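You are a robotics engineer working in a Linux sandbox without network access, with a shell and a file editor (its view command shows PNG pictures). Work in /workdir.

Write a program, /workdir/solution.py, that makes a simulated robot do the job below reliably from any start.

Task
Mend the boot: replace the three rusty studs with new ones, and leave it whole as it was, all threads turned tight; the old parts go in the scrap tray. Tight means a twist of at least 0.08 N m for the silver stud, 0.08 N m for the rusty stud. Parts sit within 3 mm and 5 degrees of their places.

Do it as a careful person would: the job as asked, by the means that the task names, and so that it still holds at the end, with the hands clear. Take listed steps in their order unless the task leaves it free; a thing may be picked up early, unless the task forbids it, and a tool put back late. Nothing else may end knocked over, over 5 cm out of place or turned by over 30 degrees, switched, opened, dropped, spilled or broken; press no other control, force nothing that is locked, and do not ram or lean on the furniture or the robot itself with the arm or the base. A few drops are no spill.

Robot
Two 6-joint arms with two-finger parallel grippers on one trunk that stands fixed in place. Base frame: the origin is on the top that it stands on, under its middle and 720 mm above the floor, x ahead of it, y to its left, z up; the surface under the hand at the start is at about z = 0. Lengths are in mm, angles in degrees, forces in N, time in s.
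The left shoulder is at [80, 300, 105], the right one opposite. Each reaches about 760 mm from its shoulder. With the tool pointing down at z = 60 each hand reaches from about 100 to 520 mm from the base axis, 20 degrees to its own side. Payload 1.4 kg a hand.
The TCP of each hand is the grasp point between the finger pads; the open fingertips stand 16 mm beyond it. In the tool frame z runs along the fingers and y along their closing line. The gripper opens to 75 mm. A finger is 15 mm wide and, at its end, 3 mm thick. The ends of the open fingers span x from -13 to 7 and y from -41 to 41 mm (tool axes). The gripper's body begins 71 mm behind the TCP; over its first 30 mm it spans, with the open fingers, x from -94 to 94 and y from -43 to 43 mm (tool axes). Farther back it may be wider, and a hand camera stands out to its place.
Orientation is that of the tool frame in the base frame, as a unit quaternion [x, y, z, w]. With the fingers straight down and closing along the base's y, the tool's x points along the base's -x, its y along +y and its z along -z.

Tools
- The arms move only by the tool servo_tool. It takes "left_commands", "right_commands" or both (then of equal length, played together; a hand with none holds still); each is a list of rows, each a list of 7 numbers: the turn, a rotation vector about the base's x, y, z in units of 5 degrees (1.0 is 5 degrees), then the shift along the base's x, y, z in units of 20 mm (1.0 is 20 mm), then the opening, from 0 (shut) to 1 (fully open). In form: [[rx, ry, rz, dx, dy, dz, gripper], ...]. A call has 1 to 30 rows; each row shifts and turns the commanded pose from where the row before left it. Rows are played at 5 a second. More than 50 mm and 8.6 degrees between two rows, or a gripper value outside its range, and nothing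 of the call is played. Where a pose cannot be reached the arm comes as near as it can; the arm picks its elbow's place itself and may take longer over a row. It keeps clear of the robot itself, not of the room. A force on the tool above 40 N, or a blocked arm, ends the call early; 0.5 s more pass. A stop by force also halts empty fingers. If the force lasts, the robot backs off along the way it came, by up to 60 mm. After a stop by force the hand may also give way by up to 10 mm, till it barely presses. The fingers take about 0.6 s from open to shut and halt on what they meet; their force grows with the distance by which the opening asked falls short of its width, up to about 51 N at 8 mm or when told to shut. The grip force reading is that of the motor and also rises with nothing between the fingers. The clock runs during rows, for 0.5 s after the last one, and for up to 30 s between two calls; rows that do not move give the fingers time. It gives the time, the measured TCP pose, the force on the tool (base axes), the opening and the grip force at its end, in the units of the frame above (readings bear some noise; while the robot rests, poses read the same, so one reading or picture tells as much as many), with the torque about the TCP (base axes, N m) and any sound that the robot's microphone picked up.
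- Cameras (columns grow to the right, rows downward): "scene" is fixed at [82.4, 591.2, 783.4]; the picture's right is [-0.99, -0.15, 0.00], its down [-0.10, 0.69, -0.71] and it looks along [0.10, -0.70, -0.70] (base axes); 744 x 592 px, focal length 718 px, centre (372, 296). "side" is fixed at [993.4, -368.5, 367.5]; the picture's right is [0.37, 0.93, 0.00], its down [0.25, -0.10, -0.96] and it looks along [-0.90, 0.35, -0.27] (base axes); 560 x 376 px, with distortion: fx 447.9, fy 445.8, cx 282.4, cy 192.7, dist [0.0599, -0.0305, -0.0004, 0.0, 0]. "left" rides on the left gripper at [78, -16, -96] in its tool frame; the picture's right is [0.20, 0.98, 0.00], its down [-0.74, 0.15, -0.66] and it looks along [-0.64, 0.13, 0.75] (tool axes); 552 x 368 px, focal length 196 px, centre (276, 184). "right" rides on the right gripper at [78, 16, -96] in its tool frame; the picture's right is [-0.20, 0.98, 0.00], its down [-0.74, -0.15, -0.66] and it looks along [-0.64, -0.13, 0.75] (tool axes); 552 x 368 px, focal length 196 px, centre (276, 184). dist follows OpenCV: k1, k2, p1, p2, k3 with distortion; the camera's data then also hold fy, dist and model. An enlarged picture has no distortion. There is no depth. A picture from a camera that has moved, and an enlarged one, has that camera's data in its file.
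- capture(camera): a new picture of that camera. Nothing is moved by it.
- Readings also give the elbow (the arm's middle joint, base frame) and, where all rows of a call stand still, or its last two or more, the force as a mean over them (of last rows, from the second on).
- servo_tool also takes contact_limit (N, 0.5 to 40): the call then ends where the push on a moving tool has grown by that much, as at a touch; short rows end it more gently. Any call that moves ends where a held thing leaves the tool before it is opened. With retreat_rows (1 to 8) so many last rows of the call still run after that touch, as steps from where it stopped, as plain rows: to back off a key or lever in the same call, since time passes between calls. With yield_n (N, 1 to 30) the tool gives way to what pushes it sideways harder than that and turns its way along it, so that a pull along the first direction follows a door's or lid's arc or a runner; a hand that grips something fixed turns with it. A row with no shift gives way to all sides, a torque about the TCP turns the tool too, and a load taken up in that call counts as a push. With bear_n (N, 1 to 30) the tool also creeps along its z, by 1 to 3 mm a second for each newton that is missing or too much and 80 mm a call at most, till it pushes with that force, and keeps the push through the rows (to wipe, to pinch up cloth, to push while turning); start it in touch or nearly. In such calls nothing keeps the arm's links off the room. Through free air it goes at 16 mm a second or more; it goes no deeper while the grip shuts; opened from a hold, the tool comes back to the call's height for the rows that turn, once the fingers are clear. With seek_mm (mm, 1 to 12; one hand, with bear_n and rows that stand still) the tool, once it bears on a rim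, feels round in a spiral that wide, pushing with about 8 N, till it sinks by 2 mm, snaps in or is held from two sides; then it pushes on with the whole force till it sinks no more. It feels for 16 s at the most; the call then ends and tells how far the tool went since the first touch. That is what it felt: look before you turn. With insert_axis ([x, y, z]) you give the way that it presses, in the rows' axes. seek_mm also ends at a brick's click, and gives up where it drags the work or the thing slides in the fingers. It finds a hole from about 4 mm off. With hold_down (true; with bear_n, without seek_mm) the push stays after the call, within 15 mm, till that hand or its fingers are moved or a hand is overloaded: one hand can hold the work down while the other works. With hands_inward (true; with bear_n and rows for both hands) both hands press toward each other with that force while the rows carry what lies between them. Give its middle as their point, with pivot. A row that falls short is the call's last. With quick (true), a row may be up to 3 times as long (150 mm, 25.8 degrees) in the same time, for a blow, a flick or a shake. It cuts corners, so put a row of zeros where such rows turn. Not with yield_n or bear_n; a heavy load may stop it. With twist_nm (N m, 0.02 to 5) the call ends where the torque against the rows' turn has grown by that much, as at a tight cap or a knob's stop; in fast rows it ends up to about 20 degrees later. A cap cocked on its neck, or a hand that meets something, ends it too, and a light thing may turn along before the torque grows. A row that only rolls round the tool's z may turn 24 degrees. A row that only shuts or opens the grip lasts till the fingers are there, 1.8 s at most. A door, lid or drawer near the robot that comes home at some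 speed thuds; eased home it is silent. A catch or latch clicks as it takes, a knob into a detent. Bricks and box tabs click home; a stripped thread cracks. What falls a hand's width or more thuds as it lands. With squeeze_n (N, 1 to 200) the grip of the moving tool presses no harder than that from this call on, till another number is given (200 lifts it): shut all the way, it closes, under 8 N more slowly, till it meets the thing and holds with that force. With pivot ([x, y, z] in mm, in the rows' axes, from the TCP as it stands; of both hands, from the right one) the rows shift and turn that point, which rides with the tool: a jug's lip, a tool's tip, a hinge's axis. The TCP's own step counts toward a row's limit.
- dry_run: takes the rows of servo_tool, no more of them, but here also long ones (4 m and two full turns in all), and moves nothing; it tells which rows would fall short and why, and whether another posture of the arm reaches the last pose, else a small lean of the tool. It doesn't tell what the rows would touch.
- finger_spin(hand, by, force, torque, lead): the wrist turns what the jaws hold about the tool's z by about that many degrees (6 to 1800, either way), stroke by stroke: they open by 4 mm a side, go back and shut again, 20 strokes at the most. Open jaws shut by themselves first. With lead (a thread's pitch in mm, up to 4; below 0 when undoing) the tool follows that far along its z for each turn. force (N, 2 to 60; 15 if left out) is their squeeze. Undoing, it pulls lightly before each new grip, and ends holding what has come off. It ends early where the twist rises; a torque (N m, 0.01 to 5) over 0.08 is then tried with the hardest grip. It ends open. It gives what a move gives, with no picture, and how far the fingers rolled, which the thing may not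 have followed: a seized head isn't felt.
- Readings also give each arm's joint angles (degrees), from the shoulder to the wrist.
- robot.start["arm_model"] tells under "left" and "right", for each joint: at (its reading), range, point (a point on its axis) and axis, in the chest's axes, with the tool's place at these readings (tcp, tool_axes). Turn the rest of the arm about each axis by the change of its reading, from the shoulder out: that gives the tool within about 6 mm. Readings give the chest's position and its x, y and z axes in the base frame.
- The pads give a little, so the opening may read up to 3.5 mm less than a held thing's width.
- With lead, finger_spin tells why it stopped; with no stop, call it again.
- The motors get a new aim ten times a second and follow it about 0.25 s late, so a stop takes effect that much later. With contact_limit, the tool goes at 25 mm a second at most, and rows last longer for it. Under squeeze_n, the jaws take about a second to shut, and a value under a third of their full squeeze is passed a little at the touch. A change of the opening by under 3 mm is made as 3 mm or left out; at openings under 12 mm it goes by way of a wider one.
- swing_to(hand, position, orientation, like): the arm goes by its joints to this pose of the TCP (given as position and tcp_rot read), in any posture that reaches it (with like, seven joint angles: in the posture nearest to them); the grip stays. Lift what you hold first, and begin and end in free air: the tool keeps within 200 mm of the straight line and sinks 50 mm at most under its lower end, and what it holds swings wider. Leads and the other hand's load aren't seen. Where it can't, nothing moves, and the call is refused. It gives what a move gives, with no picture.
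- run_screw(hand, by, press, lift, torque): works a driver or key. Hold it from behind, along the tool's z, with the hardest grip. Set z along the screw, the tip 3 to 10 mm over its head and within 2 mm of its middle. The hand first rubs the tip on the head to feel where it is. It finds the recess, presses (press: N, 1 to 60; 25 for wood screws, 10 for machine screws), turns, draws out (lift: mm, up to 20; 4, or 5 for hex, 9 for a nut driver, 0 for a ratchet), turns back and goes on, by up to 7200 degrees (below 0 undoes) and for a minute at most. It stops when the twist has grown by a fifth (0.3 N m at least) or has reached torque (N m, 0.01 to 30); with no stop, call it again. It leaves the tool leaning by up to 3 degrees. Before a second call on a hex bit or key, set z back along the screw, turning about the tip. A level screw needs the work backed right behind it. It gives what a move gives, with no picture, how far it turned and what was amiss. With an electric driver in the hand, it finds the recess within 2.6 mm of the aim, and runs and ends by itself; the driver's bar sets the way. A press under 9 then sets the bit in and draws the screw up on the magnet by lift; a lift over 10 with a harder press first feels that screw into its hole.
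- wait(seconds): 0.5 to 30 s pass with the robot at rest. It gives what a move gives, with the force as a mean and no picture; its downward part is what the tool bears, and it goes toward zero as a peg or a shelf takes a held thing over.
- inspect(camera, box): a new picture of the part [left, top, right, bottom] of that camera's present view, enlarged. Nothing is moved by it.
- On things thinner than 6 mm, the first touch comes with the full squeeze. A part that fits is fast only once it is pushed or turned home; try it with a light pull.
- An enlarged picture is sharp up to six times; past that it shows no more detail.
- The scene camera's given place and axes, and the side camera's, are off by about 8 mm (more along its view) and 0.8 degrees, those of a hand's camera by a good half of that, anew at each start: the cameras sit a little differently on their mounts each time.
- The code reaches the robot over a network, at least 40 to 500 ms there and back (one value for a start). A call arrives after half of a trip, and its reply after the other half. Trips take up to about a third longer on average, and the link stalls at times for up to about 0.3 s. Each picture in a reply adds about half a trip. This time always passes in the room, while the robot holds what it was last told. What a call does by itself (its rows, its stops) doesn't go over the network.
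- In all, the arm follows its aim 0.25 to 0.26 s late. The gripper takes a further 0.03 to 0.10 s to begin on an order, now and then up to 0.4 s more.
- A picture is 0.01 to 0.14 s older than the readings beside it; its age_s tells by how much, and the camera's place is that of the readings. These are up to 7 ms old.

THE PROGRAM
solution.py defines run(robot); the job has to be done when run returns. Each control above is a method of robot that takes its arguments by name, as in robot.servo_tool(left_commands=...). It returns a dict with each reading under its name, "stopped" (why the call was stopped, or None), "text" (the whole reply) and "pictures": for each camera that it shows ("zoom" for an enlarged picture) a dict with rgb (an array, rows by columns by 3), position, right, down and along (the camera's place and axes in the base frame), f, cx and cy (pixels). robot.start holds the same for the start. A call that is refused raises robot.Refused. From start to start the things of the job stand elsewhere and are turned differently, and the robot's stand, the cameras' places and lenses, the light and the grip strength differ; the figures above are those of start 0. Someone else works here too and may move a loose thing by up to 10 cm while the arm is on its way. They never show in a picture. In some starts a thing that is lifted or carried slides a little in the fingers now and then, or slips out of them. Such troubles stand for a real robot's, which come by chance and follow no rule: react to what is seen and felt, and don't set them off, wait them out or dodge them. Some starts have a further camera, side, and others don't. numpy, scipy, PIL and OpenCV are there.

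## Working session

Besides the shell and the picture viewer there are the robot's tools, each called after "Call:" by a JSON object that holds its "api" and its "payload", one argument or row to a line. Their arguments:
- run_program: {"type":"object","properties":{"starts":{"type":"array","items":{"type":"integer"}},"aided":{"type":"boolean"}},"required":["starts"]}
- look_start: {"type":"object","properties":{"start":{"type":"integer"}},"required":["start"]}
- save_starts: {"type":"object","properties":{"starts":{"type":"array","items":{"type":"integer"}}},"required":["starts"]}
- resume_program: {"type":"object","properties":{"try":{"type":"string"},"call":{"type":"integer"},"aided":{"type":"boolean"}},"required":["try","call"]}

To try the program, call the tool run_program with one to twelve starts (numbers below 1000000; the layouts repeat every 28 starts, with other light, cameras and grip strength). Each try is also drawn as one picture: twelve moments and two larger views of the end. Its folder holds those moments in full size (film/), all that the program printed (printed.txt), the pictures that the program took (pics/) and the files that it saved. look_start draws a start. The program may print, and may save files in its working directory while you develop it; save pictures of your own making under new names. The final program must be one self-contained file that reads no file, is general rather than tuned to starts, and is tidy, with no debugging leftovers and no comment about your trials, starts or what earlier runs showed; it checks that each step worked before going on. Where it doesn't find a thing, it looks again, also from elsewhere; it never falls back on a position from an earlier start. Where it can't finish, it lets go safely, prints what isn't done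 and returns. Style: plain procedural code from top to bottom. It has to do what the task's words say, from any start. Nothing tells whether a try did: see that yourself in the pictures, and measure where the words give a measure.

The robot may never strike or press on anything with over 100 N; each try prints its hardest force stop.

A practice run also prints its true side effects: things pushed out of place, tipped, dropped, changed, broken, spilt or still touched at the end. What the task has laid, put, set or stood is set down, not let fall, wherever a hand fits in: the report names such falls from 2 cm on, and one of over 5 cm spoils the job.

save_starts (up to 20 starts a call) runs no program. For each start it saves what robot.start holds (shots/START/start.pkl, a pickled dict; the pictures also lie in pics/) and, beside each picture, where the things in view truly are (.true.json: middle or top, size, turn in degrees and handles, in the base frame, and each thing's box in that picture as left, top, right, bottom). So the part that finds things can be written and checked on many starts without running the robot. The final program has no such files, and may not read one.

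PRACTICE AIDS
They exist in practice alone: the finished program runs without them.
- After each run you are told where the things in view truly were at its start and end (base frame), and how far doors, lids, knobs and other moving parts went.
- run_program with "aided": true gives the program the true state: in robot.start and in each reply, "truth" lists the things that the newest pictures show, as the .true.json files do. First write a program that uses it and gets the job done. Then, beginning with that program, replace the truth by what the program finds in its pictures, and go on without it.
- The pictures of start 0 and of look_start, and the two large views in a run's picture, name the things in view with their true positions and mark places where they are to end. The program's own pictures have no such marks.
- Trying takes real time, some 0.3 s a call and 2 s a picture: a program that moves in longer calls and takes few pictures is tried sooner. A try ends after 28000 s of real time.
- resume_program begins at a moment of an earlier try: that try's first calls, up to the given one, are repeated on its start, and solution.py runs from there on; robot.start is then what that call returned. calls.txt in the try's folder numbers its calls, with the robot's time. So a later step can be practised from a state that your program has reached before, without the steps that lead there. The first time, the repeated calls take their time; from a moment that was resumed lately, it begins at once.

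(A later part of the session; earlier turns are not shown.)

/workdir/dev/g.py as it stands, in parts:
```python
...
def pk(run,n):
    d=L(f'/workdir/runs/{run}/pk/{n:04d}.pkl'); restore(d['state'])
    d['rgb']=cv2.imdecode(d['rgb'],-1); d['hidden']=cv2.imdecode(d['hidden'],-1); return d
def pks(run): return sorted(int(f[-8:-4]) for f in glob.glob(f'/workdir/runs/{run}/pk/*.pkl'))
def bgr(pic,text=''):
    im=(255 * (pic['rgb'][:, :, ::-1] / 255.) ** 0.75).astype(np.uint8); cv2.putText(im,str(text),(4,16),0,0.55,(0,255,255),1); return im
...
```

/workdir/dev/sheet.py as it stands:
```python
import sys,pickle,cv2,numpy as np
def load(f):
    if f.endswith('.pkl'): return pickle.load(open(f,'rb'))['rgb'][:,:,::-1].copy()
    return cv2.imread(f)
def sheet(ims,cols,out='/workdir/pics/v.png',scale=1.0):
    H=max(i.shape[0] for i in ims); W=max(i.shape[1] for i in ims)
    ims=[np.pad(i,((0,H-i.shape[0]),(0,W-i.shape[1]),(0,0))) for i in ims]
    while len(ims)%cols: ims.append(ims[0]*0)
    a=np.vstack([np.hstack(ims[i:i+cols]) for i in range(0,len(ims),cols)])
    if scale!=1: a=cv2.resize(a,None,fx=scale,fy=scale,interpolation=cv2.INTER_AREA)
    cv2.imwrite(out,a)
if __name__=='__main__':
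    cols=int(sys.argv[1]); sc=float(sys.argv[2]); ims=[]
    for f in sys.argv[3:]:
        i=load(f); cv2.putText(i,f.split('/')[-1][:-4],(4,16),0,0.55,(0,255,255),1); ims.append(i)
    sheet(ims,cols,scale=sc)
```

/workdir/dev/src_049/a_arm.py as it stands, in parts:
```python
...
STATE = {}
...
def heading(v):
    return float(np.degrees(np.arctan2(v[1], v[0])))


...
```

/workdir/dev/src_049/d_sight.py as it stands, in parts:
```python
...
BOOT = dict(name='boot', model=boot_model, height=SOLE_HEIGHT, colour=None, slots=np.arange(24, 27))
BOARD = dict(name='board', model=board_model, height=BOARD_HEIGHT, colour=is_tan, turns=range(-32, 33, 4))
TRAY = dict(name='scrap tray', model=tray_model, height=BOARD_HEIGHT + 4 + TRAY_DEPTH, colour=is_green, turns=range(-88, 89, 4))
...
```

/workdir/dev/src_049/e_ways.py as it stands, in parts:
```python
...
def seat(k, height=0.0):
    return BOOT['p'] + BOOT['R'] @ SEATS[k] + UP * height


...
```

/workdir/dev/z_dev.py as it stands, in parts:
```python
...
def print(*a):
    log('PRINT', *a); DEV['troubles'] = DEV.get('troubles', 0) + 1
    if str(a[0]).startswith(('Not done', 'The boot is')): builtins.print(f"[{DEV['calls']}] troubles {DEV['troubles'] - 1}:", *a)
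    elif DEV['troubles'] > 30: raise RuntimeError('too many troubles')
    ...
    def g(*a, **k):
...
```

```bash
cd /workdir && cat src/h_carrying.py src/i_job.py
```

```text
# ---------------------------------------------------------------- carrying studs
# Only a grip aslant from the dome's side lets the hand, leaning the other way, hold a stud upright. Where there is no
# room for that grip, the stud is first taken from above and laid down where there is.

ASLANT = np.array([1.0, 0, 12.5])   # where the hexagon's middle is in a slanting grip
TOUCH = 15.0                        # newtons that tell of something in the way of a hand that goes down


def finger_tips(R, width):
    """Height of the lowest fingertip over the TCP."""
    return (np.array([[x, side * (width / 2 + 3), 16] for x in (-6, 6) for side in (-1, 1)]) @ R[2]).min()


def slanting_grips(p, axis):
    rise = np.degrees(np.arcsin(np.clip(axis[2], -1, 1))) if abs(axis[2]) > 0.15 else 0.0
    turns = [((46 - slant) / 3, facing(heading(axis), rise - slant)) for slant in (46, 44, 42, 40, 38, 36.5)]
    return [(cost, p - R @ ASLANT, R, OPEN) for cost, R in turns]


def upright_grips(p, axis, floor):
    """Grips from above at every yaw; those with the dome toward the camera, upright and well open cost least."""
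    options = []
    for turn in range(0, 360, 15):
        for lean, sideways in itertools.product((0, 12, -12, 25, -25, 36, -36), (0, 12, -12)):
            R = spin(heading(axis) + turn) @ rot([sideways, -lean, 0]) @ DOWN
            ahead, behind = extent(axis, R[:, 1]), extent(axis, -R[:, 1])
            middle = p + axis * [1, 1, 0] + R[:, 1] * ((ahead - behind) / 2 - axis * [1, 1, 0] @ R[:, 1])
            for play in (7, 4):
                width = round(ahead + behind + 2 * play)
                depth = min(12.5, (floor + 3.5 - middle[2] - finger_tips(R, width)) / -R[2, 2])
                cost = min(3.0, abs(turn - 180) / 10, 1.5 + abs(wrap(turn)) / 10) + abs(lean) / 12 + abs(sideways) / 6 + (7 - play) * 0.7
                options.append((cost, middle - depth * R[:, 2], R, width))
    return options


def best_grip(stud, near=None):
    """The best grip on a lying stud, if possible with the tool's axes near these; for a new stud, a slanting one where there is room."""
    p, axis = stud['p'] - stud['drift'], stud['R'][:, 2]
    floor = ground(p)
    options = upright_grips(p, axis, floor)
    if not stud['rusty']:
        options += [(cost - (11 if 'laid' in stud else 7), *rest) for cost, *rest in slanting_grips(p, axis)]
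    if near is not None:
        options = [(cost + min(3.0, np.linalg.norm(rotvec(R @ near.T)) / 10), p, R, width) for cost, p, R, width in options]
    return (choose('right', options, floor, studs=stud['neighbours'], rise=20, drift=stud['drift'])
            or choose('right', options, floor, rise=10, drift=stud['drift']))


def plan_grip(stud, near=None):
    grip = best_grip(stud, near)
    if not grip:
        raise Trouble('there is no room to grip a stud')
    return grip[0] + stud['drift'], grip[1], grip[2]


def look_again(stud, span):
    """The stud as seen from where the hand is now. A slight change of its place is put down to the arm's errors, as drift."""
    drift = stud.get('drift', np.zeros(3))
    seen = lying_stud(stud['p'], stud['R'], span, drift)
    change = seen['p'] - stud['p']
    if not is_kind(seen, stud['rusty'], 0.26 if np.linalg.norm(change) < 6 else 0.35):
        if stud.get('stays'):       # it was missed from close by before and yet lay there, so something stands in the way
            return stud
        raise Trouble('a stud is not where it was seen')
    if 'drift' in stud and np.linalg.norm(change[:2]) < 10:
        drift = drift + change
    return dict(stud, **seen, drift=np.r_[drift[:2], np.clip(seeming_height(seen['p'], seen['R'], drift), -12, 12)])


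def pick_up(stud):
    """Takes a lying stud with the right hand, looking at it anew from lower and lower down."""
    p, R, width = plan_grip(stud)
    open_to('right', width)
    height = None
    for _ in range(5):
        if height is None:
            height = 40
            travel('right', p + UP * height, R)
        stud = look_again(stud, 14 if height < 40 else 20)
        p, R, width = plan_grip(stud, R)
        p_now, R_now = tool('right')
        if np.linalg.norm((p - p_now)[:2]) > 18 or np.linalg.norm(rotvec(R @ R_now.T)) > 20:
            height = None
        elif height > 20:
            height = 20
            move('right', p + UP * height, R, speed=5, contact_limit=TOUCH)
        else:
            break
    else:
        raise Trouble('no grip on a stud could be settled on')
    p = p - UP * 0.7 * max(0.0, stud['drift'][2] - 3)       # glare makes a stud look near, and too low a grip does no harm
    open_to('right', width)
    move('right', p + 14 * UP, R, speed=5, contact_limit=TOUCH)
    settle('right', p + 14 * UP + R @ ON_HEX, R, ON_HEX, 1.3, 3)
    move('right', p, R, speed=4, free=False, contact_limit=TOUCH)
    if tool('right')[0][2] > p[2] + 2:
        move('right', p - 2 * UP, R, speed=4, free=False)
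    if tool('right')[0][2] > p[2] + 5 or shut('right', 25) < 12:
        raise Trouble('the fingers did not get round a stud')
    note_held(stud['p'], stud['R'], stud['rusty'])
    move('right', tool('right')[0] + 24 * UP, R, speed=8)
    measure_held()


def lowered(place, R):
    """The tool position that has the held stud over a place, with it or the fingers on the floor there, and the stud's fall from it."""
    middle, axes = STATE['held']
    bottom = R[2] @ middle - extent(R @ axes[:, 2], -UP)
    fall = max(0.0, bottom - finger_tips(R, 24))
    return place - R @ middle * [1, 1, 0] + UP * (fall - bottom), fall


def let_go():
    """Opens the fingers round a stud that has been set down and lifts them clear. Returns the stud's pose."""
    pose = held_pose()
    open_to('right', reading('right', 'grip_width') + 11)
    STATE['held'] = STATE['offered to'] = None
    p, R = tool('right')
    move('right', p + 26 * UP, R, speed=8)
    return pose


def set_down(p, R):
    """Lowers the held stud toward a tool pose until the floor stops it, and lets go. Returns the stud's pose."""
    held_pose()
    move('right', p + 8 * UP, R, speed=5, contact_limit=TOUCH)
    for height in np.arange(3, -22, -3.5):
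        before = tool('right')[0][2]
        move('right', p + UP * height, R, speed=4, free=False)
        if tool('right')[0][2] > max(before - 1.2, p[2] + height + 3) or reading('right', 'force')[2] > TOUCH:
            move('right', tool('right')[0] - UP, R, free=False)
            return let_go()
    raise Trouble('the floor was not felt under a stud')


def stations(picture, spots):
    """Free places near the right arm's foot and on the rack."""
    places = [FEET['right'] + spin(yaw) @ [distance, 0, 0] for distance in (160, 180, 200, 225) for yaw in range(-80, 41, 20)]
    places = [p for p in places if outside_box(p, BOARD, 0, BOARD_HALF) > 25 and outside_sole(p) > 72]
    places += [BOARD['p'] + BOARD['R'] @ np.r_[RACK_MIDDLE + [x, 0], RACK_HEIGHT] for x in (-62, -25, 25, 62)]
    return [p for p in places if in_view(picture, p) and outside_box(p, TRAY, 0, TRAY_HALF) > 45
            and all(np.linalg.norm((p - other)[:2]) > 40 for other in spots)]


def plan_laying(places, spots):
    """The tool pose that lays the held stud level on one of the places, if possible so that it can be taken aslant."""
    axis = DOWN @ STATE['held'][1][:, 2]
    level = spin(-heading(axis)) @ turn_onto(axis, axis * [1, 1, 0] + [1e-3, 0, 0]) @ DOWN
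    turns = [(cost + abs(sideways) / 10, rot([sideways, -rise, 0]) @ level)
             for cost, rise in ((0, 3), (3, 20), (9, -20), (11, -38)) for sideways in (0, 15, -15)] + [(16, spin(-heading(axis)) @ DOWN)]
    options, away = [], np.arange(84, 277, 12)
    for place in places:
        yaws = bearing('right', place) + away
        grips = [choose('right', slanting_grips(place + 8.5 * UP, spin(yaw)[:, 0]), place[2], studs=spots, rise=20) for yaw in yaws]
        merits = np.array([grip[3] if grip else -6 for grip in grips])
        merits = np.minimum(merits, np.convolve(np.pad(merits, 1, constant_values=-6), [0.35, 0.3, 0.35], 'valid')) - abs(away - 180) / 60
        for yaw, merit in zip(yaws, merits - [0 if grip else 10 for grip in grips]):
            for cost, R in turns:
                p, fall = lowered(place, spin(yaw) @ R)
                options.append((cost + fall - merit, p, spin(yaw) @ R, OPEN))
    pose = choose('right', options, BOARD_HEIGHT + RACK_HEIGHT, studs=spots, rise=15)
    if not pose:
        raise Trouble('there is no room to lay a stud down')
    return pose[:2]


def lay_down():
    """Lays the held stud down near the right arm's foot, and returns it as it is seen to lie."""
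    travel('right', *aloft('right', -10, 140))
    picture = survey()
    spots = floor_spots(picture)
    measure_held()
    pose = plan_laying(stations(picture, spots), spots)
    travel('right', pose[0] + 35 * UP, pose[1])
    p, R = set_down(*pose)
    return look_again(dict(p=p, R=R, rusty=STATE['held rusty'], laid=pose, neighbours=spots), 22)


def blocked_view(k, p, R):
    """How far other studs stand in the right camera's way to a seat, with the tool at this pose."""
    ray = np.linspace(p + R @ ARM['right']['camera']['eye'], seat(k, 6), 30)
    gaps = [np.maximum(np.linalg.norm((ray - seat(j))[:, :2], axis=1) - 10, ray[:, 2] - seat(j, 19)[2]).min()
            for j, state in enumerate(STATE['seats']) if j != k and state != 'empty']
    return np.clip(9 - min(gaps), 0, 15)


def plan_standing(k):
    """The tool's axes with which the right hand can stand its stud in a seat's hole, or None."""
    middle, axes = STATE['held']
    upright = turn_onto(DOWN @ axes[:, 2], UP) @ DOWN
    if upright[2, 2] > -0.55 or upright[2] @ middle - TIP > finger_tips(upright, 17) - 1.5:
        return None
    turns = [spin(yaw + 90 - heading(upright[:, 1])) @ upright for yaw in range(0, 360, 8)]
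    poses = [(seat(k, TIP) - R @ middle, R) for R in turns]
    options = [(abs(wrap(heading(R[:, 1]) - 90 - bearing('right', p))) / 45 + blocked_view(k, p, R) / 3, p, R, OPEN) for p, R in poses]
    pose = choose('right', options, SOLE_HEIGHT, k, rise=8)
    return pose and pose[1]


def held_tip():
    """The place of the held stud's tip, in tool axes."""
    middle, axes = STATE['held']
    return middle - TIP * axes[:, 2]


def sight_tip():
    """Sights the held stud and the boot under it. Returns the place of the stud's tip in tool axes."""
    close_up = measure_held()
    if not close_up:
        raise Trouble('the stud in the fingers is not seen clearly')
    sight_boot('right', close_up)
    return held_tip()


def caught(k, R):
    """Lifts the held stud a little. Tells whether a seat's thread holds it back, and then eases the pull again."""
    p, R_now = tool('right')
    error = p + R_now @ held_tip() - seat(k)
    move('right', p + 9 * UP, R, speed=8, free=False)
    if error[2] < 1.5 and np.linalg.norm(error) < 12 and tool('right')[0][2] < p[2] + 3:
        move('right', p, R, free=False)
        return True
    return False


def try_hole(k, R):
    """Lowers the held stud into a seat's hole. Tells whether the hole is felt and seen to hold it; if not, lifts it again."""
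    tip, along, ends = sight_tip(), np.cross(R[:, 1], UP), []
    settle('right', seat(k, 2.5), R, tip, 1.0, 3)
    for shift in (0, 4, -5, 5):
        move('right', seat(k, -2.5) + shift * along - R @ tip, R, speed=2.5, free=False)
        ends.append(tool('right')[0])
    move('right', (ends[-1] + ends[-2]) / 2 - 1.5 * UP, R, free=False)
    close_up = measure_held()
    sight('right', look('right'), close_up)
    p, R_now = tool('right')
    error = p + R_now @ held_tip() - seat(k)
    held_in = np.linalg.norm(ends[-1] - ends[-2]) < 4 and abs(error @ R[:, 1]) < 1.2 and abs(error @ along) < 3 and error[2] < 1.5
    return held_in or caught(k, R)


def stand_in_hole(k):
    """Sets the held stud upright in a seat's hole and lets go."""
    view_boot('right', k)
    measure_held()
    R = plan_standing(k)
    if R is None:
        raise Trouble('the stud sits badly in the fingers')
    travel('right', seat(k, TIP + 28) - R @ STATE['held'][0], R)
    STATE['offered to'] = k
    for height in (12, 5, 5, 5, 5):
        tip = sight_tip()
        R = turn_onto(held_pose()[1][:, 2], UP) @ tool('right')[1]
        if R[2, 2] > -0.52:
            raise Trouble('the stud has turned in the fingers')
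        move('right', seat(k, height) - R @ tip, R, speed=8)
        if height == 5 and try_hole(k, R):
            STATE['seats'][k] = 'loose'
            let_go()
            return
    raise Trouble('the stud did not find its hole')


def draw_out(k):
    """Takes the stud that stands loose in a seat's hole with the right hand."""
    view_boot('right', k)
    stud = seated_stud('right', k, THREAD) or dict(flats=0.0)
    options = [(abs(wrap(yaw - stud['flats'], 60)) / 10 + lean / 20, *on_stud(k, yaw, lean, THREAD - lean / 24), OPEN)
               for yaw in bearing('right', seat(k)) + np.arange(-40, 41, 5) for lean in range(0, 46, 5)]
    grip = choose('right', options, SOLE_HEIGHT, k, rise=10)
    if not grip:
        raise Trouble('the old stud is out of reach')
    p, R = (grip[0] - BOOT['p']) @ BOOT['R'], BOOT['R'].T @ grip[1]
    open_to('right', OPEN)
    travel('right', grip[0] + 26 * UP, grip[1])
    for height in (12, 0):
        sight_boot('right')
        move('right', BOOT['p'] + BOOT['R'] @ p + UP * height, BOOT['R'] @ R, speed=8)
    settle('right', BOOT['p'] + BOOT['R'] @ (p + R @ ON_HEX), BOOT['R'] @ R, ON_HEX, 1.3, 2)
    if shut('right', 30) < 14 or not comes_out(k):
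        raise Trouble('the old stud did not come out')


def view_tray():
    """Brings the right hand high above the tray. Returns the places of the rusty studs in it."""
    for _ in range(4):
        short = 15 + 0.3 * max(0.0, np.linalg.norm(TRAY['p'] - FEET['right']) - 300)      # far out, the hand leans and looks ahead
        hover('right', TRAY['p'], short)
        picture = look('right')
        if not spot(TRAY, picture):
            find(TRAY)
        elif np.linalg.norm((TRAY['p'] - tool('right')[0])[:2]) < short + 35:
            places, colours, seen = top_view(picture, TRAY['p'] - UP * (TRAY_DEPTH - LYING_HEIGHT), 100, 1.0)
            rust = (is_rust(colours) & seen & (outside_box(places, TRAY, 0, TRAY_HALF) < 0)).astype(np.uint8)
            _, _, sizes, middles = cv2.connectedComponentsWithStats(cv2.morphologyEx(rust, cv2.MORPH_OPEN, np.ones((3, 3))))
            return [places[int(y), int(x)] for (x, y), area in zip(middles[1:], sizes[1:, 4]) for _ in range(int(area / 330 + 0.7))]
    raise Trouble('the scrap tray is not where it was seen')


def put_in_tray():
    """Sets the held stud down on a free part of the tray's floor."""
    others = view_tray()
    measure_held()
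    floor, yaw, options = TRAY['p'] - UP * TRAY_DEPTH, bearing('right', TRAY['p']), []
    for place in floor + grid(TRAY['R'].T[:2], [40, 20], [20, 20]):
        cost = sum(max(0.0, 45 - np.linalg.norm((place - other)[:2])) / 3 for other in others) + np.linalg.norm(place - floor) / 50
        for turn in (0, 40, -40):
            for lean in (0, 12, 25):
                p, fall = lowered(place, facing(yaw + turn, lean))
                options.append((cost + fall / 2 + (abs(turn) + 2 * lean) / 40, p, facing(yaw + turn, lean), OPEN))
    pose = choose('right', options, floor[2], studs=others)
    if not pose:
        raise Trouble('the scrap tray is out of reach')
    p, R = pose[:2]
    travel('right', p + 60 * UP, R)
    if share_of(look('right'), is_green, np.r_[(p + R @ STATE['held'][0])[:2], floor[2]], 18) < 0.7:
        raise Trouble('the scrap tray has been moved')
    set_down(p, R)


# ---------------------------------------------------------------- the job


def get_bearings():
    """Finds the hand cameras' places, the boot, its rusty studs, the board and the tray."""
    for hand in ARM:
        if not calibrate_camera(hand):
            park(hand)
            calibrate_camera(hand)
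    find(BOOT)
    shares = np.full(len(SEATS), np.nan)
    for k in (4, 3, 5, 2, 1, 0):
        if np.isnan(shares[k]):
            picture = view_boot('right', k)
            for j in range(len(SEATS)):
                if in_view(picture, seat(j, 10) + 8 * BALL).all():
                    shares[j] = share_of(picture, is_rust, seat(j, 10), 5)
    if np.isnan(shares).any() or (shares > 0.3).sum() != WORN:
        raise Trouble('the rusty studs are not seen clearly')
    STATE['seats'] = ['rusty' if share > 0.3 else 'silver' for share in shares]
    find(BOARD)
    find(TRAY)
    survey()


def take_out(k):
    """Brings the stud of a seat into the tray."""
    if STATE['seats'][k] != 'empty':
        unscrew(k)
    if STATE['seats'][k] != 'empty':
        draw_out(k)
    if holding():
        put_in_tray()


def gather_scrap(count):
    """Sees that so many rusty studs are in the tray, and fetches any that fell on the way."""
    for _ in range(count + 1):
        if not holding():
            if len(view_tray()) >= count:
                return
            pick_up(find_loose(rusty=True))
        put_in_tray()
    raise Trouble('a rusty stud is missing from the tray')


def put_in(k):
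    """Fetches a new stud and screws it tight into a seat."""
    if STATE['offered to'] == k and (not holding() or caught(k, tool('right')[1])):     # the stud may stand in the seat already
        if holding():
            let_go()
        STATE['seats'][k], STATE['offered to'] = 'loose', None
    if STATE['seats'][k] == 'empty':
        if not holding():
            pick_up(find_loose(rusty=False))
        in_vain = []
        for _ in range(4):
            held_pose()
            if plan_standing(k) is not None:
                break
            STATE['failed'] += in_vain
            stud = lay_down()
            pick_up(stud)
            in_vain = [stud['laid']]
        stand_in_hole(k)
    screw_in(k)


def attempt(step, *arguments, tries=5):
    """Runs a step until it works, with the hands made free in between. Tells whether it worked."""
    for _ in range(tries):
        try:
            for hand in ARM:
                if ARM[hand]['opening'] == 0 and not (hand == 'right' and holding()):
                    open_to(hand, OPEN)
            step(*arguments)
            return True
        except (Trouble, ValueError, cv2.error) as trouble:
            print(f'{step.__name__}: {trouble}')
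            STATE['failed'] += STATE.pop('chosen', [])
    return False


def free_hand():
    if holding():
        lay_down()


def clear_hands():
    for hand in ARM:
        if not ARM[hand]['parked']:
            park(hand)


def mend():
    """Does as much of the job as can be done. Returns what is left undone."""
    if not attempt(get_bearings):
        return ['the boot, the board or the tray was not found']
    worn, emptied = [k for k, state in enumerate(STATE['seats']) if state == 'rusty'], []
    for k in worn:
        if attempt(free_hand):
            attempt(take_out, k)
        if STATE['seats'][k] == 'empty':
            emptied.append(k)
            attempt(gather_scrap, len(emptied), tries=3)
    for k in emptied:
        if attempt(free_hand):
            attempt(put_in, k, tries=8)
    undone = [f'seat {k + 1} has no tight new stud' for k in worn if STATE['seats'][k] != 'silver']
    if not (attempt(free_hand) and attempt(gather_scrap, len(emptied), tries=2)):
        undone.append('a rusty stud is not in the tray')
    return undone


def run(robot):
    STATE.update({'robot': robot, 'reading': robot.start, 'seats': ['unknown'] * len(SEATS), 'spread': FIRST_SPREAD.copy(),
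                  'held': None, 'offered to': None, 'cups': [], 'failed': []})
    for hand in ARM:
        set_up_arm(hand)
    undone = mend()
    attempt(free_hand)
    attempt(clear_hands)
    print('Not done: ' + '; '.join(undone) if undone else 'The boot is mended.')
```

```bash
cd /workdir && cat src/d_sight.py src/c_models.py; cat dev/ed.py; cat dev/e27.py; cat dev/v.py
```

```text
# ---------------------------------------------------------------- the hand cameras


def tints(rgb):
    """How much redder than green, and how much greener than blue, colours are."""
    red, green, blue = np.moveaxis(np.log(np.asarray(rgb, np.float32) + 8), -1, 0)
    return red - green, green - blue


def shoot(camera, box=None):
    """A whole or enlarged picture, freed of the colour cast that the camera showed at the start."""
    if box is None:
        data = call('capture', camera=camera)['pictures'][camera]
    else:
        data = call('inspect', camera=camera, box=[int(round(side)) for side in box])['pictures']['zoom']
    red, yellow = np.clip(np.median(tints(STATE['robot'].start['pictures'][camera]['rgb']), axis=(1, 2)), -0.15, 0.15)
    return dict(rgb=np.clip(data['rgb'] * np.exp([-red, 0, yellow]) + 0.5, 0, 255).astype(np.uint8),
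                f=data['f'], centre=np.array([data['cx'], data['cy']]), eye=np.array(data['position']),
                axes=np.column_stack([data['right'], data['down'], data['along']]), hidden=np.zeros(data['rgb'].shape[:2], np.uint8))


def zoom_box(hand, point, zoom):
    """The part of a hand's view that shows a point (tool axes) enlarged."""
    camera = ARM[hand]['camera']
    half = camera['size'] / 2 / zoom
    middle = np.clip(project(camera, point), half, camera['size'] - half)
    return np.r_[middle - half, middle + half]


def calibrate_camera(hand):
    """Finds the hand camera's true place on the gripper from the open fingers. Tells whether they showed clearly."""
    p, R = read_pose(hand)
    whole = STATE['robot'].start['pictures'][hand]
    camera = ARM[hand]['camera'] = dict(f=whole['f'], centre=np.array([whole['cx'], whole['cy']]), size=np.array(whole['rgb'].shape[1::-1]))
    edges = finger_edges(reading(hand, 'grip_width'))
    picture = shoot(hand, np.r_[camera['centre'] - [90, 79], camera['centre'] + [94, 44]])
    step = max(0.5, 156 / picture['f'])
    shifts = grid(picture['axes'].T, [17, 17, 28], [step, step, 2.5])
    shift, _ = best_shift(picture, placed(edges[::2], p, R), shifts, 1.2)
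    p, R, quality, _ = fit([picture], lambda eye: edges, p + shift, R, [5, 3, 2, 2], (12, 12, 12, 0.4, 0.4, 0.4), (p, R))
    camera.update(eye=(picture['eye'] - p) @ R, axes=R.T @ picture['axes'])
    return quality > 0.65


def put_camera(hand, picture):
    """Sets a hand's picture at the place where that hand is believed to be."""
    p, R = tool(hand)
    camera = ARM[hand]['camera']
    picture.update(eye=p + R @ camera['eye'], axes=R @ camera['axes'])
    return p, R


def hiding(picture, solids):
    """The picture with convex solids masked."""
    mask = np.zeros_like(picture['hidden'])
    for solid in solids:
        if ((solid - picture['eye']) @ picture['axes'][:, 2]).min() > 5:
            cv2.fillConvexPoly(mask, cv2.convexHull(np.round(project(picture, solid)).astype(np.int32)), 1)
    return dict(picture, hidden=picture['hidden'] | cv2.dilate(mask, np.ones((3, 3))))


def look(hand, at=None, zoom=3.0):
    """A picture from a hand, whole or enlarged about the point at, with the hand itself masked."""
    p, R = tool(hand)
    picture = shoot(hand, None if at is None else zoom_box(hand, (at - p) @ R, zoom))
    put_camera(hand, picture)
    solids = hand_solids(reading(hand, 'grip_width'))
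    if at is None and hand == 'right' and STATE['held']:
        solids.append(STATE['held'][0] + 17 * BALL)
    return hiding(picture, [solid @ R.T + p for solid in solids])


def is_rust(rgb):
    red, yellow = tints(rgb)
    return (red > 0.37) & (yellow > 0.2)


def is_green(rgb):
    red, yellow = tints(rgb)
    return (red < -0.18) & (yellow > 0.1)


def is_tan(rgb):
    """The colour of wood and of brass."""
    red, yellow = tints(rgb)
    return (red > 0.1) & (red < 0.4) & (yellow > 0.18)


def share_of(picture, colour, p, radius):
    """How much of what a picture shows round a point has a colour."""
    points = p + grid(picture['axes'].T[:2], [radius, radius], [radius / 4] * 2)
    pixels = project(picture, points[in_view(picture, points)]).astype(int)
    return colour(picture['rgb'][pixels[:, 1], pixels[:, 0]]).sum() / max(1, len(pixels))


def patches(picture, colour, spread):
    found = cv2.morphologyEx(colour(cv2.blur(picture['rgb'], (3, 3))).astype(np.uint8), cv2.MORPH_OPEN, np.ones((3, 3)))
    return cv2.dilate(found, np.ones((2 * spread + 1, 2 * spread + 1)))


def showing(thing, picture):
    """The picture with everything masked that can't be part of a thing, by its colour."""
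    hidden = picture['hidden'].copy()
    if thing['colour']:
        hidden |= 1 - patches(picture, thing['colour'], 9)
    if thing is BOARD:
        hidden |= patches(picture, TRAY['colour'], 4)
    return dict(picture, hidden=hidden)


# ---------------------------------------------------------------- keeping track of things and of the arms' errors

BOOT = dict(name='boot', model=boot_model, height=SOLE_HEIGHT, colour=None, slots=np.arange(24, 27))
BOARD = dict(name='board', model=board_model, height=BOARD_HEIGHT, colour=is_tan, turns=range(-32, 33, 4))
TRAY = dict(name='scrap tray', model=tray_model, height=BOARD_HEIGHT + 4 + TRAY_DEPTH, colour=is_green, turns=range(-88, 89, 4))
FIRST_SPREAD = np.diag(np.r_[([1.5] * 6 + [5] * 3 + [1] * 3) * 2, 25, 25, 2] ** 2)
LOOSELY = (15, 15, 15, 3, 3, 5)     # how far a fit may take the boot from its believed pose


def learn(hand, p, R, information):
    """Shares the difference between the boot's believed and seen pose between it and the arm's errors (a Kalman step)."""
    arm, q = ARM[hand], joints(hand)
    moved = np.abs(q - arm['sighted at']).max()
    strayed = max(0.0, np.linalg.norm((p - BOOT['p'])[:2]) - 12)
    own, spread = np.r_[arm['slots'], BOOT['slots']], STATE['spread']
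    spread[own, own] += np.r_[[0] * 6, [0.5 + 0.01 * moved] * 3, [0.25 + 0.005 * moved] * 3, [0.5 + strayed] * 2, 0.25 + strayed / 3] ** 2
    lever = np.eye(6)
    lever[:3, 3:] = np.radians(np.cross(np.eye(3), BOOT['p'] - tool(hand, q)[0])).T
    H = np.zeros((6, len(spread)))
    H[:, own] = np.c_[-lever @ np.c_[forward(hand, q)[2], np.eye(6)], np.eye(6)[:, [0, 1, 5]]]
    spread = STATE['spread'] = np.linalg.inv(np.linalg.inv(spread) + H.T @ information @ H)
    step = spread @ H.T @ information @ np.r_[p - BOOT['p'], rotvec(R @ BOOT['R'].T)]
    arm['sighted at'] = q
    for other in ARM.values():
        offsets, shift, twist = np.split(step[other['slots']], [6, 9])
        other.update(offsets=other['offsets'] + offsets, shift=other['shift'] + shift, twist=rot(twist) @ other['twist'])
    x, y, yaw = step[BOOT['slots']]
    BOOT.update(p=BOOT['p'] + [x, y, 0], R=spin(yaw) @ BOOT['R'])


def refind(picture):
    """Fits the boot to a picture, searching ever more widely round its believed pose."""
    p, R = BOOT['p'], BOOT['R']
    edges = visible(picture, boot_model, p, R)
    if len(edges) < 50:
        return p, R, 0.0, None
    fits = [fit([picture], boot_model, p, R, [8, 6, 4, 3, 2, 2], LOOSELY)]
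    if fits[-1][2] < 0.6:
        shift, _ = best_shift(picture, edges[::3], grid(np.eye(3), [24, 24, 18], [2, 2, 3]), 2.5)
        fits.append(fit([picture], boot_model, p + shift, R, [12, 10, 8, 6, 4, 3, 2, 2], LOOSELY))
    if fits[-1][2] < 0.6 and picture['eye'][2] > SOLE_HEIGHT + 60:
        turns = [spin(yaw) @ R for yaw in range(-44, 45, 4)]
        p, R, _ = locate(picture, boot_model, p, turns, 130, 2.5, (20, 20, 10, 2, 2, 10), (-14, 0, 14), 2)
        if len(visible(picture, boot_model, p, R)) > 0.6 * len(edges):
            fits.append(fit([picture], boot_model, p, R, [4, 3, 2, 2], LOOSELY))
    return max(fits, key=lambda result: result[2])


def sight(hand, picture, close_up=None):
    """Corrects the believed poses of a hand and of the boot by a picture, and perhaps an enlarged one. Tells whether the boot is in it."""
    p, R, quality, information = refind(picture)
    if quality < (0.43 if np.linalg.norm(p - BOOT['p']) < 4 else 0.48) or R[2, 2] < 0.99:
        return False
    if close_up:
        p, R, _, information = fit([picture, close_up], boot_model, p, R, [8, 5, 3, 2, 2], LOOSELY)
    for _ in range(2):
        p_old, R_old = tool(hand)
        learn(hand, p, R, information)
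        p_new, R_new = put_camera(hand, picture)
        p, R = p_new + R_new @ R_old.T @ (p - p_old), R_new @ R_old.T @ R
        if np.linalg.norm(p_new - p_old) < 2:
            break
    return True


def spot(thing, picture):
    """Sets the board's or the tray's pose from a picture, if enough of it shows there."""
    picture = showing(thing, picture)
    turns = [spin(yaw) @ thing['R'] for yaw in thing['turns']]
    p, R, quality = locate(picture, thing['model'], thing['p'], turns, 140, 2.5, (20, 20, 4, 1.5, 1.5, 10), (-8, 0, 8), 2)
    if quality < (0.36 if np.linalg.norm(p - thing['p']) < 25 else 0.5):
        return False
    p = on_level(picture, project(picture, p), thing['height'] + np.clip(p[2] - thing['height'], -8, 6))
    thing.update(p=np.r_[p[:2], thing['height']], R=spin(heading(R[:, 0])))
    return True


def spot_cups(picture):
    """Notes a cup that a picture shows near the board or near the right hand."""
    for middle in (BOARD['p'], tool('right')[0]):
        p, _, quality = locate(picture, cup_model, np.r_[middle[:2], CUP_HEIGHT], [np.eye(3)], 260, 2.5,
                               (20, 20, 6, 2, 2, 1), (-14, -7, 0, 7, 14))
        if quality > 0.55:
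            STATE['cups'] = [cup for cup in STATE['cups'] if np.linalg.norm(cup - p) > 2 * CUP_RADIUS] + [p]

# ---------------------------------------------------------------- shapes
# Stud axes: the origin is in the hexagon's middle, z runs to the dome and x to a corner.

HEX_RADIUS, HEX_HALF, TIP = 17 / np.sqrt(3), 4.5, 10.5
DOME = np.array([[7.95, 4.5], [6.1, 11.0], [5.8, 11.9], [4.95, 12.75], [3.6, 13.45], [1.9, 13.9], [0.0, 14.05]])
CORNERS = [spin(a) @ [HEX_RADIUS, 0, -HEX_HALF] for a in range(0, 361, 60)]
FLATS = np.array([spin(a)[:, 0] for a in (30, 90, 150)])
HEX_EDGES = np.vstack([along_line(ends, 1.5, trim=0.6) for a, b in zip(CORNERS, CORNERS[1:])
                       for ends in ([a, b], [a + 2 * HEX_HALF * UP, b + 2 * HEX_HALF * UP], [a, a + 2 * HEX_HALF * UP])])
PROFILE = np.vstack([[[2.5, -TIP], [8.5, -HEX_HALF], [8.5, HEX_HALF]], DOME])
BALL = np.array([unit(v) for v in grid(np.eye(3), [1] * 3, [1] * 3)])

# Boot axes: the origin is in the middle of the sole's face, x runs to the toe and z up.
SOLE_HEIGHT, BOSS_RADIUS, BOSS_HEIGHT, INSERT_RADIUS = 107.0, 10.75, 7.0, 4.5
STAND_MIDDLE, STAND_HALF, STAND_HEIGHT = np.array([-23, 0]), np.array([104, 56]), 18.0      # of the plate that the boot stands on
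SEATS = np.array([[x, side * y, BOSS_HEIGHT] for x, y in ((-98.2, 21.4), (24.4, 29.85), (81.2, 25.9)) for side in (-1, 1)])
WORN = 3                # how many of the seats hold rusty studs
SOLE = np.array([[-131.9, 3.0], [-127.9, 19.5], [-117.6, 30.2], [-105, 33.6], [-93, 35.4], [-60, 34.5], [-30, 34.5], [-21, 35.2],
                 [0, 39.5], [25, 45.35], [59, 46.7], [81, 43.75], [100, 37.2], [111.5, 30.3], [127.3, 14.0], [131.9, 3.0]])
SOLE_RIM = np.c_[np.vstack([SOLE * [1, -1], SOLE[::-1]]), np.zeros(2 * len(SOLE))]
STRIPE = [[-70.2, -4.75, 1.1], [103.8, -4.75, 1.1], [103.8, 4.75, 1.1], [-70.2, 4.75, 1.1]]
BOOT_EDGES = np.vstack([along_line(SOLE_RIM, 3, True), along_line(SOLE_RIM - 5.8 * UP, 3, True), along_line(STRIPE, 2.5, True)]
                       + [ring(boss - UP * drop, BOSS_RADIUS, 30) for boss in SEATS for drop in (0, BOSS_HEIGHT)])

# Board, tray and cup: the origin is in the middle of the top face or rim.
BOARD_HEIGHT, BOARD_HALF, RACK_HEIGHT, RACK_HALF, RACK_MIDDLE = 8.0, np.array([100, 110]), 10.0, np.array([75, 16]), np.array([0, -72])
TRAY_DEPTH, TRAY_HALF = 18.0, np.array([75, 55])
CUP_HEIGHT, CUP_RADIUS, CUP_FOOT = 95.0, 38.0, 32.0


def extent(axis, direction):
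    """How far a stud with this axis reaches from its middle in a direction."""
    along = np.clip(axis @ direction, -1, 1)
    return (PROFILE @ [np.sqrt(1 - along ** 2), along]).max()


def in_stud(points):
    radius, z = np.hypot(points[..., 0], points[..., 1]), points[..., 2]
    hexagon = (np.abs(points @ FLATS.T).max(axis=-1) < 8.42) & (np.abs(z) < HEX_HALF - 0.08)
    dome = (z > 0) & (radius < np.interp(z, DOME[:, 1], DOME[:, 0]) - 0.25)
    return hexagon | dome | ((z > 0.1 - TIP) & (z < 0) & (radius < 2.3))


def stud_model(eye):
    shank = np.array([[2.5, -HEX_HALF], [2.5, -TIP]])
    return unhidden(np.vstack([HEX_EDGES, outline(DOME, eye, 1.5), outline(shank, eye, 1.2)]), eye, in_stud)


def boot_model(eye):
    """The sole with its bosses, the brass inserts of empty seats and the domes of the studs that are known to sit tight."""
    seated = SEATS[[state in ('rusty', 'silver', 'unknown') for state in STATE['seats']]]

    def inside(points):
        solid = (points[..., 2] < -0.05) & (np.abs(points[..., 1]) < np.interp(points[..., 0], *SOLE.T, left=-1, right=-1) - 0.1)
        for boss, state in zip(SEATS, STATE['seats']):
            x, y, z = np.moveaxis(points - boss, -1, 0)
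            solid |= (np.hypot(x, y) < BOSS_RADIUS - 0.15 - 0.25 * np.maximum(z, 0)) & (z < (-0.05 if state == 'empty' else 15))
        return solid

    domes = [placed(outline(DOME, eye - middle, 1.5), middle, np.eye(3)) for middle in seated + HEX_HALF * UP]
    inserts = [ring(boss, INSERT_RADIUS, 16) for boss, state in zip(SEATS, STATE['seats']) if state == 'empty']
    return unhidden(np.vstack([BOOT_EDGES] + domes + inserts), eye, inside, 40)


def box_edges(eye, middle, half, top, bottom, trim=2.0):
    """The top edges of an upright box, and its bottom edges on the sides that face the eye."""
    corners = middle + half * np.array([[-1, -1], [1, -1], [1, 1], [-1, 1], [-1, -1]])
    upper = np.vstack([along_line(np.c_[[a, b], [top, top]], 3, trim=trim) for a, b in zip(corners, corners[1:])])
    near = (np.cross(upper[:, 3:], UP) * (eye - upper[:, :3])).sum(axis=1) > 0.15 * abs(eye[2])
    return np.vstack([upper, placed(upper[near], UP * (bottom - top), np.eye(3))])


def rack_model(eye):
    holes = [ring(np.r_[RACK_MIDDLE + [x, 0], RACK_HEIGHT], 3, 12) for x in (-50, 0, 50)]
    return np.vstack([box_edges(eye, RACK_MIDDLE, RACK_HALF, RACK_HEIGHT, 0)] + holes)


def board_model(eye):
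    return np.vstack([box_edges(eye, 0, BOARD_HALF, 0, -BOARD_HEIGHT), rack_model(eye)])


def tray_model(eye):
    return box_edges(eye, 0, TRAY_HALF, 0, -TRAY_DEPTH - 4, 14)


def cup_model(eye):
    return np.vstack([ring(np.zeros(3), CUP_RADIUS, 60), outline(np.array([[CUP_FOOT, -CUP_HEIGHT], [CUP_RADIUS, 0]]), eye, 4)])


def finger_edges(width):
    lines = np.array([[[6, 3.0, 15], [6, 7.7, -11]], [[6, 7.7, -11], [6, 12.2, -22]], [[6, 0.5, 16], [6, 2.6, 16]],
                      [[5, 0, 16], [-5, 0, 16]], [[-7, 0, 14.9], [-30.6, 0.8, -12]]]) + [0, width / 2, 0]
    return np.vstack([along_line(ends * [1, side, 1], 1.0) for ends in lines for side in (-1, 1)])


def hand_solids(width):
    """Convex parts that cover the fingers and the gripper's front, in tool axes."""
    tip = [(6.5, 16.5, 3.3), (-7, 16.5, 3.3), (6.5, -11, 8.2), (-31, -11, 8.2)]
    root = [(6.5, -11, 8.2), (-31, -11, 8.2), (8, -70, 36), (-56, -40, 20), (-95, -60, 25)]
    fingers = [np.array([[x, side * (width / 2 + y), z] for x, z, thick in part for y in (0, thick)])
               for part in (tip, root) for side in (-1, 1)]
    return fingers + [np.array([[x, y, z] for x in (-95, 9) for y in (-50, 50) for z in (-66, -100)])]

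def sub(f, a, b, n=1):
    s = open(f).read(); assert s.count(a) >= 1, (f, a); open(f, 'w').write(s.replace(a, b) if n == 0 else s.replace(a, b, n))
def cut(f, a, b, new):
    s = open(f).read(); i = s.index(a); j = s.index(b, i) if b else len(s); open(f, 'w').write(s[:i] + new + s[j:])
A, B, C, D, E, F, G, H, I = ['/workdir/src/' + n + '.py' for n in 'a_arm b_edges c_models d_sight e_ways f_finding g_turning h_carrying i_job'.split()]


def main(robot):
    load_state(robot, '045_start542', 805); STATE['reading'] = robot.start; STATE['failed'] = []
    ARM['right'].update(opening=0.0); reset_aim('right')
    p0, R = tool('right')
    for dx, dy in ((0, 0), (0, -4), (0, -8), (0, -14), (0, 6), (0, 14), (15, 0), (30, 0), (45, 0), (30, 14), (-15, 0)):
        try:
            move('right', np.r_[tool('right')[0][:2], 75], R)
            p = np.r_[p0[:2] + [dx, dy], 0]
            move('right', p + 75 * UP, R)
            try:
                move('right', p + 20 * UP, R, speed=3, free=False, contact_limit=5)
            except Trouble as t: pass
            r = call('capture', camera='right')
            true = [t['centre'] for t in r.get('truth', []) if t['name'] == 'silver stud' and t['centre'][1] < -400]
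            builtins.print((dx, dy), brief(tool('right')[0]), reading('right', 'force'), reading('right', 'wrist_torque'), true, (STATE['reading'].get('stopped') or '')[:110])
        except Trouble as t: builtins.print((dx, dy), t)
    move('right', np.r_[tool('right')[0][:2], 75], R)
# usage: v.py run cols scale n n n ...   (draws boot/board edges as believed on whole pictures)
from g import *
run,cols,sc=sys.argv[1],int(sys.argv[2]),float(sys.argv[3]); ims=[]
for n in sys.argv[4:]:
    pic=pk(run,int(n.rstrip('bBh'))); im=bgr(pic,n)
    if n[-1]=='b': draw(pic,visible(pic,boot_model,BOOT['p'],BOOT['R']),im)
    if n[-1]=='B':
        spot(BOARD,pic); spot(TRAY,pic); draw(pic,visible(pic,board_model,BOARD['p'],BOARD['R']),im); draw(pic,visible(pic,tray_model,TRAY['p'],TRAY['R']),im,(0,0,255))
    if n[-1]=='h':
        measure_held.__globals__['look']=lambda *a: pic
        measure_held(); draw(pic,visible(pic,stud_model,*held_pose()),im)
    ims.append(im)
sheet(ims,cols,scale=sc)
```

```bash
cd /workdir && cat > /tmp/a.py <<'E'
exec(open('/workdir/dev/g.py').read())
r='049_start598'
ns=pks(r); print([n for n in ns if 960<n<1000], [n for n in ns if 1385<n<1400])
ims=[]
for n in (975,976,986,1394,1395):
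    if n in ns:
        p=pk(r,n); ims.append(bgr(p,n)); cv2.imwrite(f'/tmp/i{n}.png',ims[-1])
        print(n, BOOT['p'], heading(BOOT['R'][:,0]), BOARD['p'], TRAY['p'], STATE['seats'], STATE['cups'], seat(4))
E
python /tmp/a.py; ls /tmp/i9*.png /tmp/i13*.png
```

```text
[961, 962, 964, 965, 967, 968, 975, 976, 982, 985, 986, 988, 989, 990, 991, 992, 993, 994, 995, 996, 998, 999] [1386, 1387, 1388, 1389, 1390, 1393, 1394, 1395]
975 [178.25  25.04 107.  ] -69.80425962346989 [ 268.98 -255.12    8.  ] [ 317.46 -258.81   30.  ] ['silver', 'silver', 'silver', 'silver', 'empty', 'silver'] [array([ 240.95, -477.61,   93.16])] [181.98 -60.11 114.  ]
976 [178.25  25.04 107.  ] -69.80425962346989 [ 268.98 -255.12    8.  ] [ 317.46 -258.81   30.  ] ['silver', 'silver', 'silver', 'silver', 'empty', 'silver'] [array([ 240.95, -477.61,   93.16])] [181.98 -60.11 114.  ]
986 [177.52  25.05 107.  ] -70.01366622544082 [ 268.98 -255.12    8.  ] [ 317.46 -258.81   30.  ] ['silver', 'silver', 'silver', 'silver', 'loose', 'silver'] [array([ 240.95, -477.61,   93.16])] [180.93 -60.11 114.  ]
1394 [176.74  25.16 107.  ] -70.43966189148021 [ 273.94 -252.46    8.  ] [ 308.07 -257.44   30.  ] ['silver', 'silver', 'silver', 'silver', 'empty', 'silver'] [array([ 633.49, -553.24,   81.7 ]), array([446.03, 167.46, 117.4 ]), array([ 243.74, -473.9 ,   93.53])] [179.52 -60.03 114.  ]
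1395 [176.74  25.16 107.  ] -70.43966189148021 [ 273.94 -252.46    8.  ] [ 308.07 -257.44   30.  ] ['silver', 'silver', 'silver', 'silver', 'empty', 'silver'] [array([ 633.49, -553.24,   81.7 ]), array([446.03, 167.46, 117.4 ]), array([ 243.74, -473.9 ,   93.53])] [179.52 -60.03 114.  ]
/tmp/i1394.png
/tmp/i1395.png
/tmp/i975.png
/tmp/i976.png
/tmp/i986.png
```

```bash
cd /workdir && python dev/sheet.py 3 1.0 /tmp/i975.png /tmp/i976.png /tmp/i986.png /tmp/i1394.png /tmp/i1395.png; python dev/v.py 049_start598 3 1.0 975 976 985 986 1393 1395
```

```text
(no output)
```

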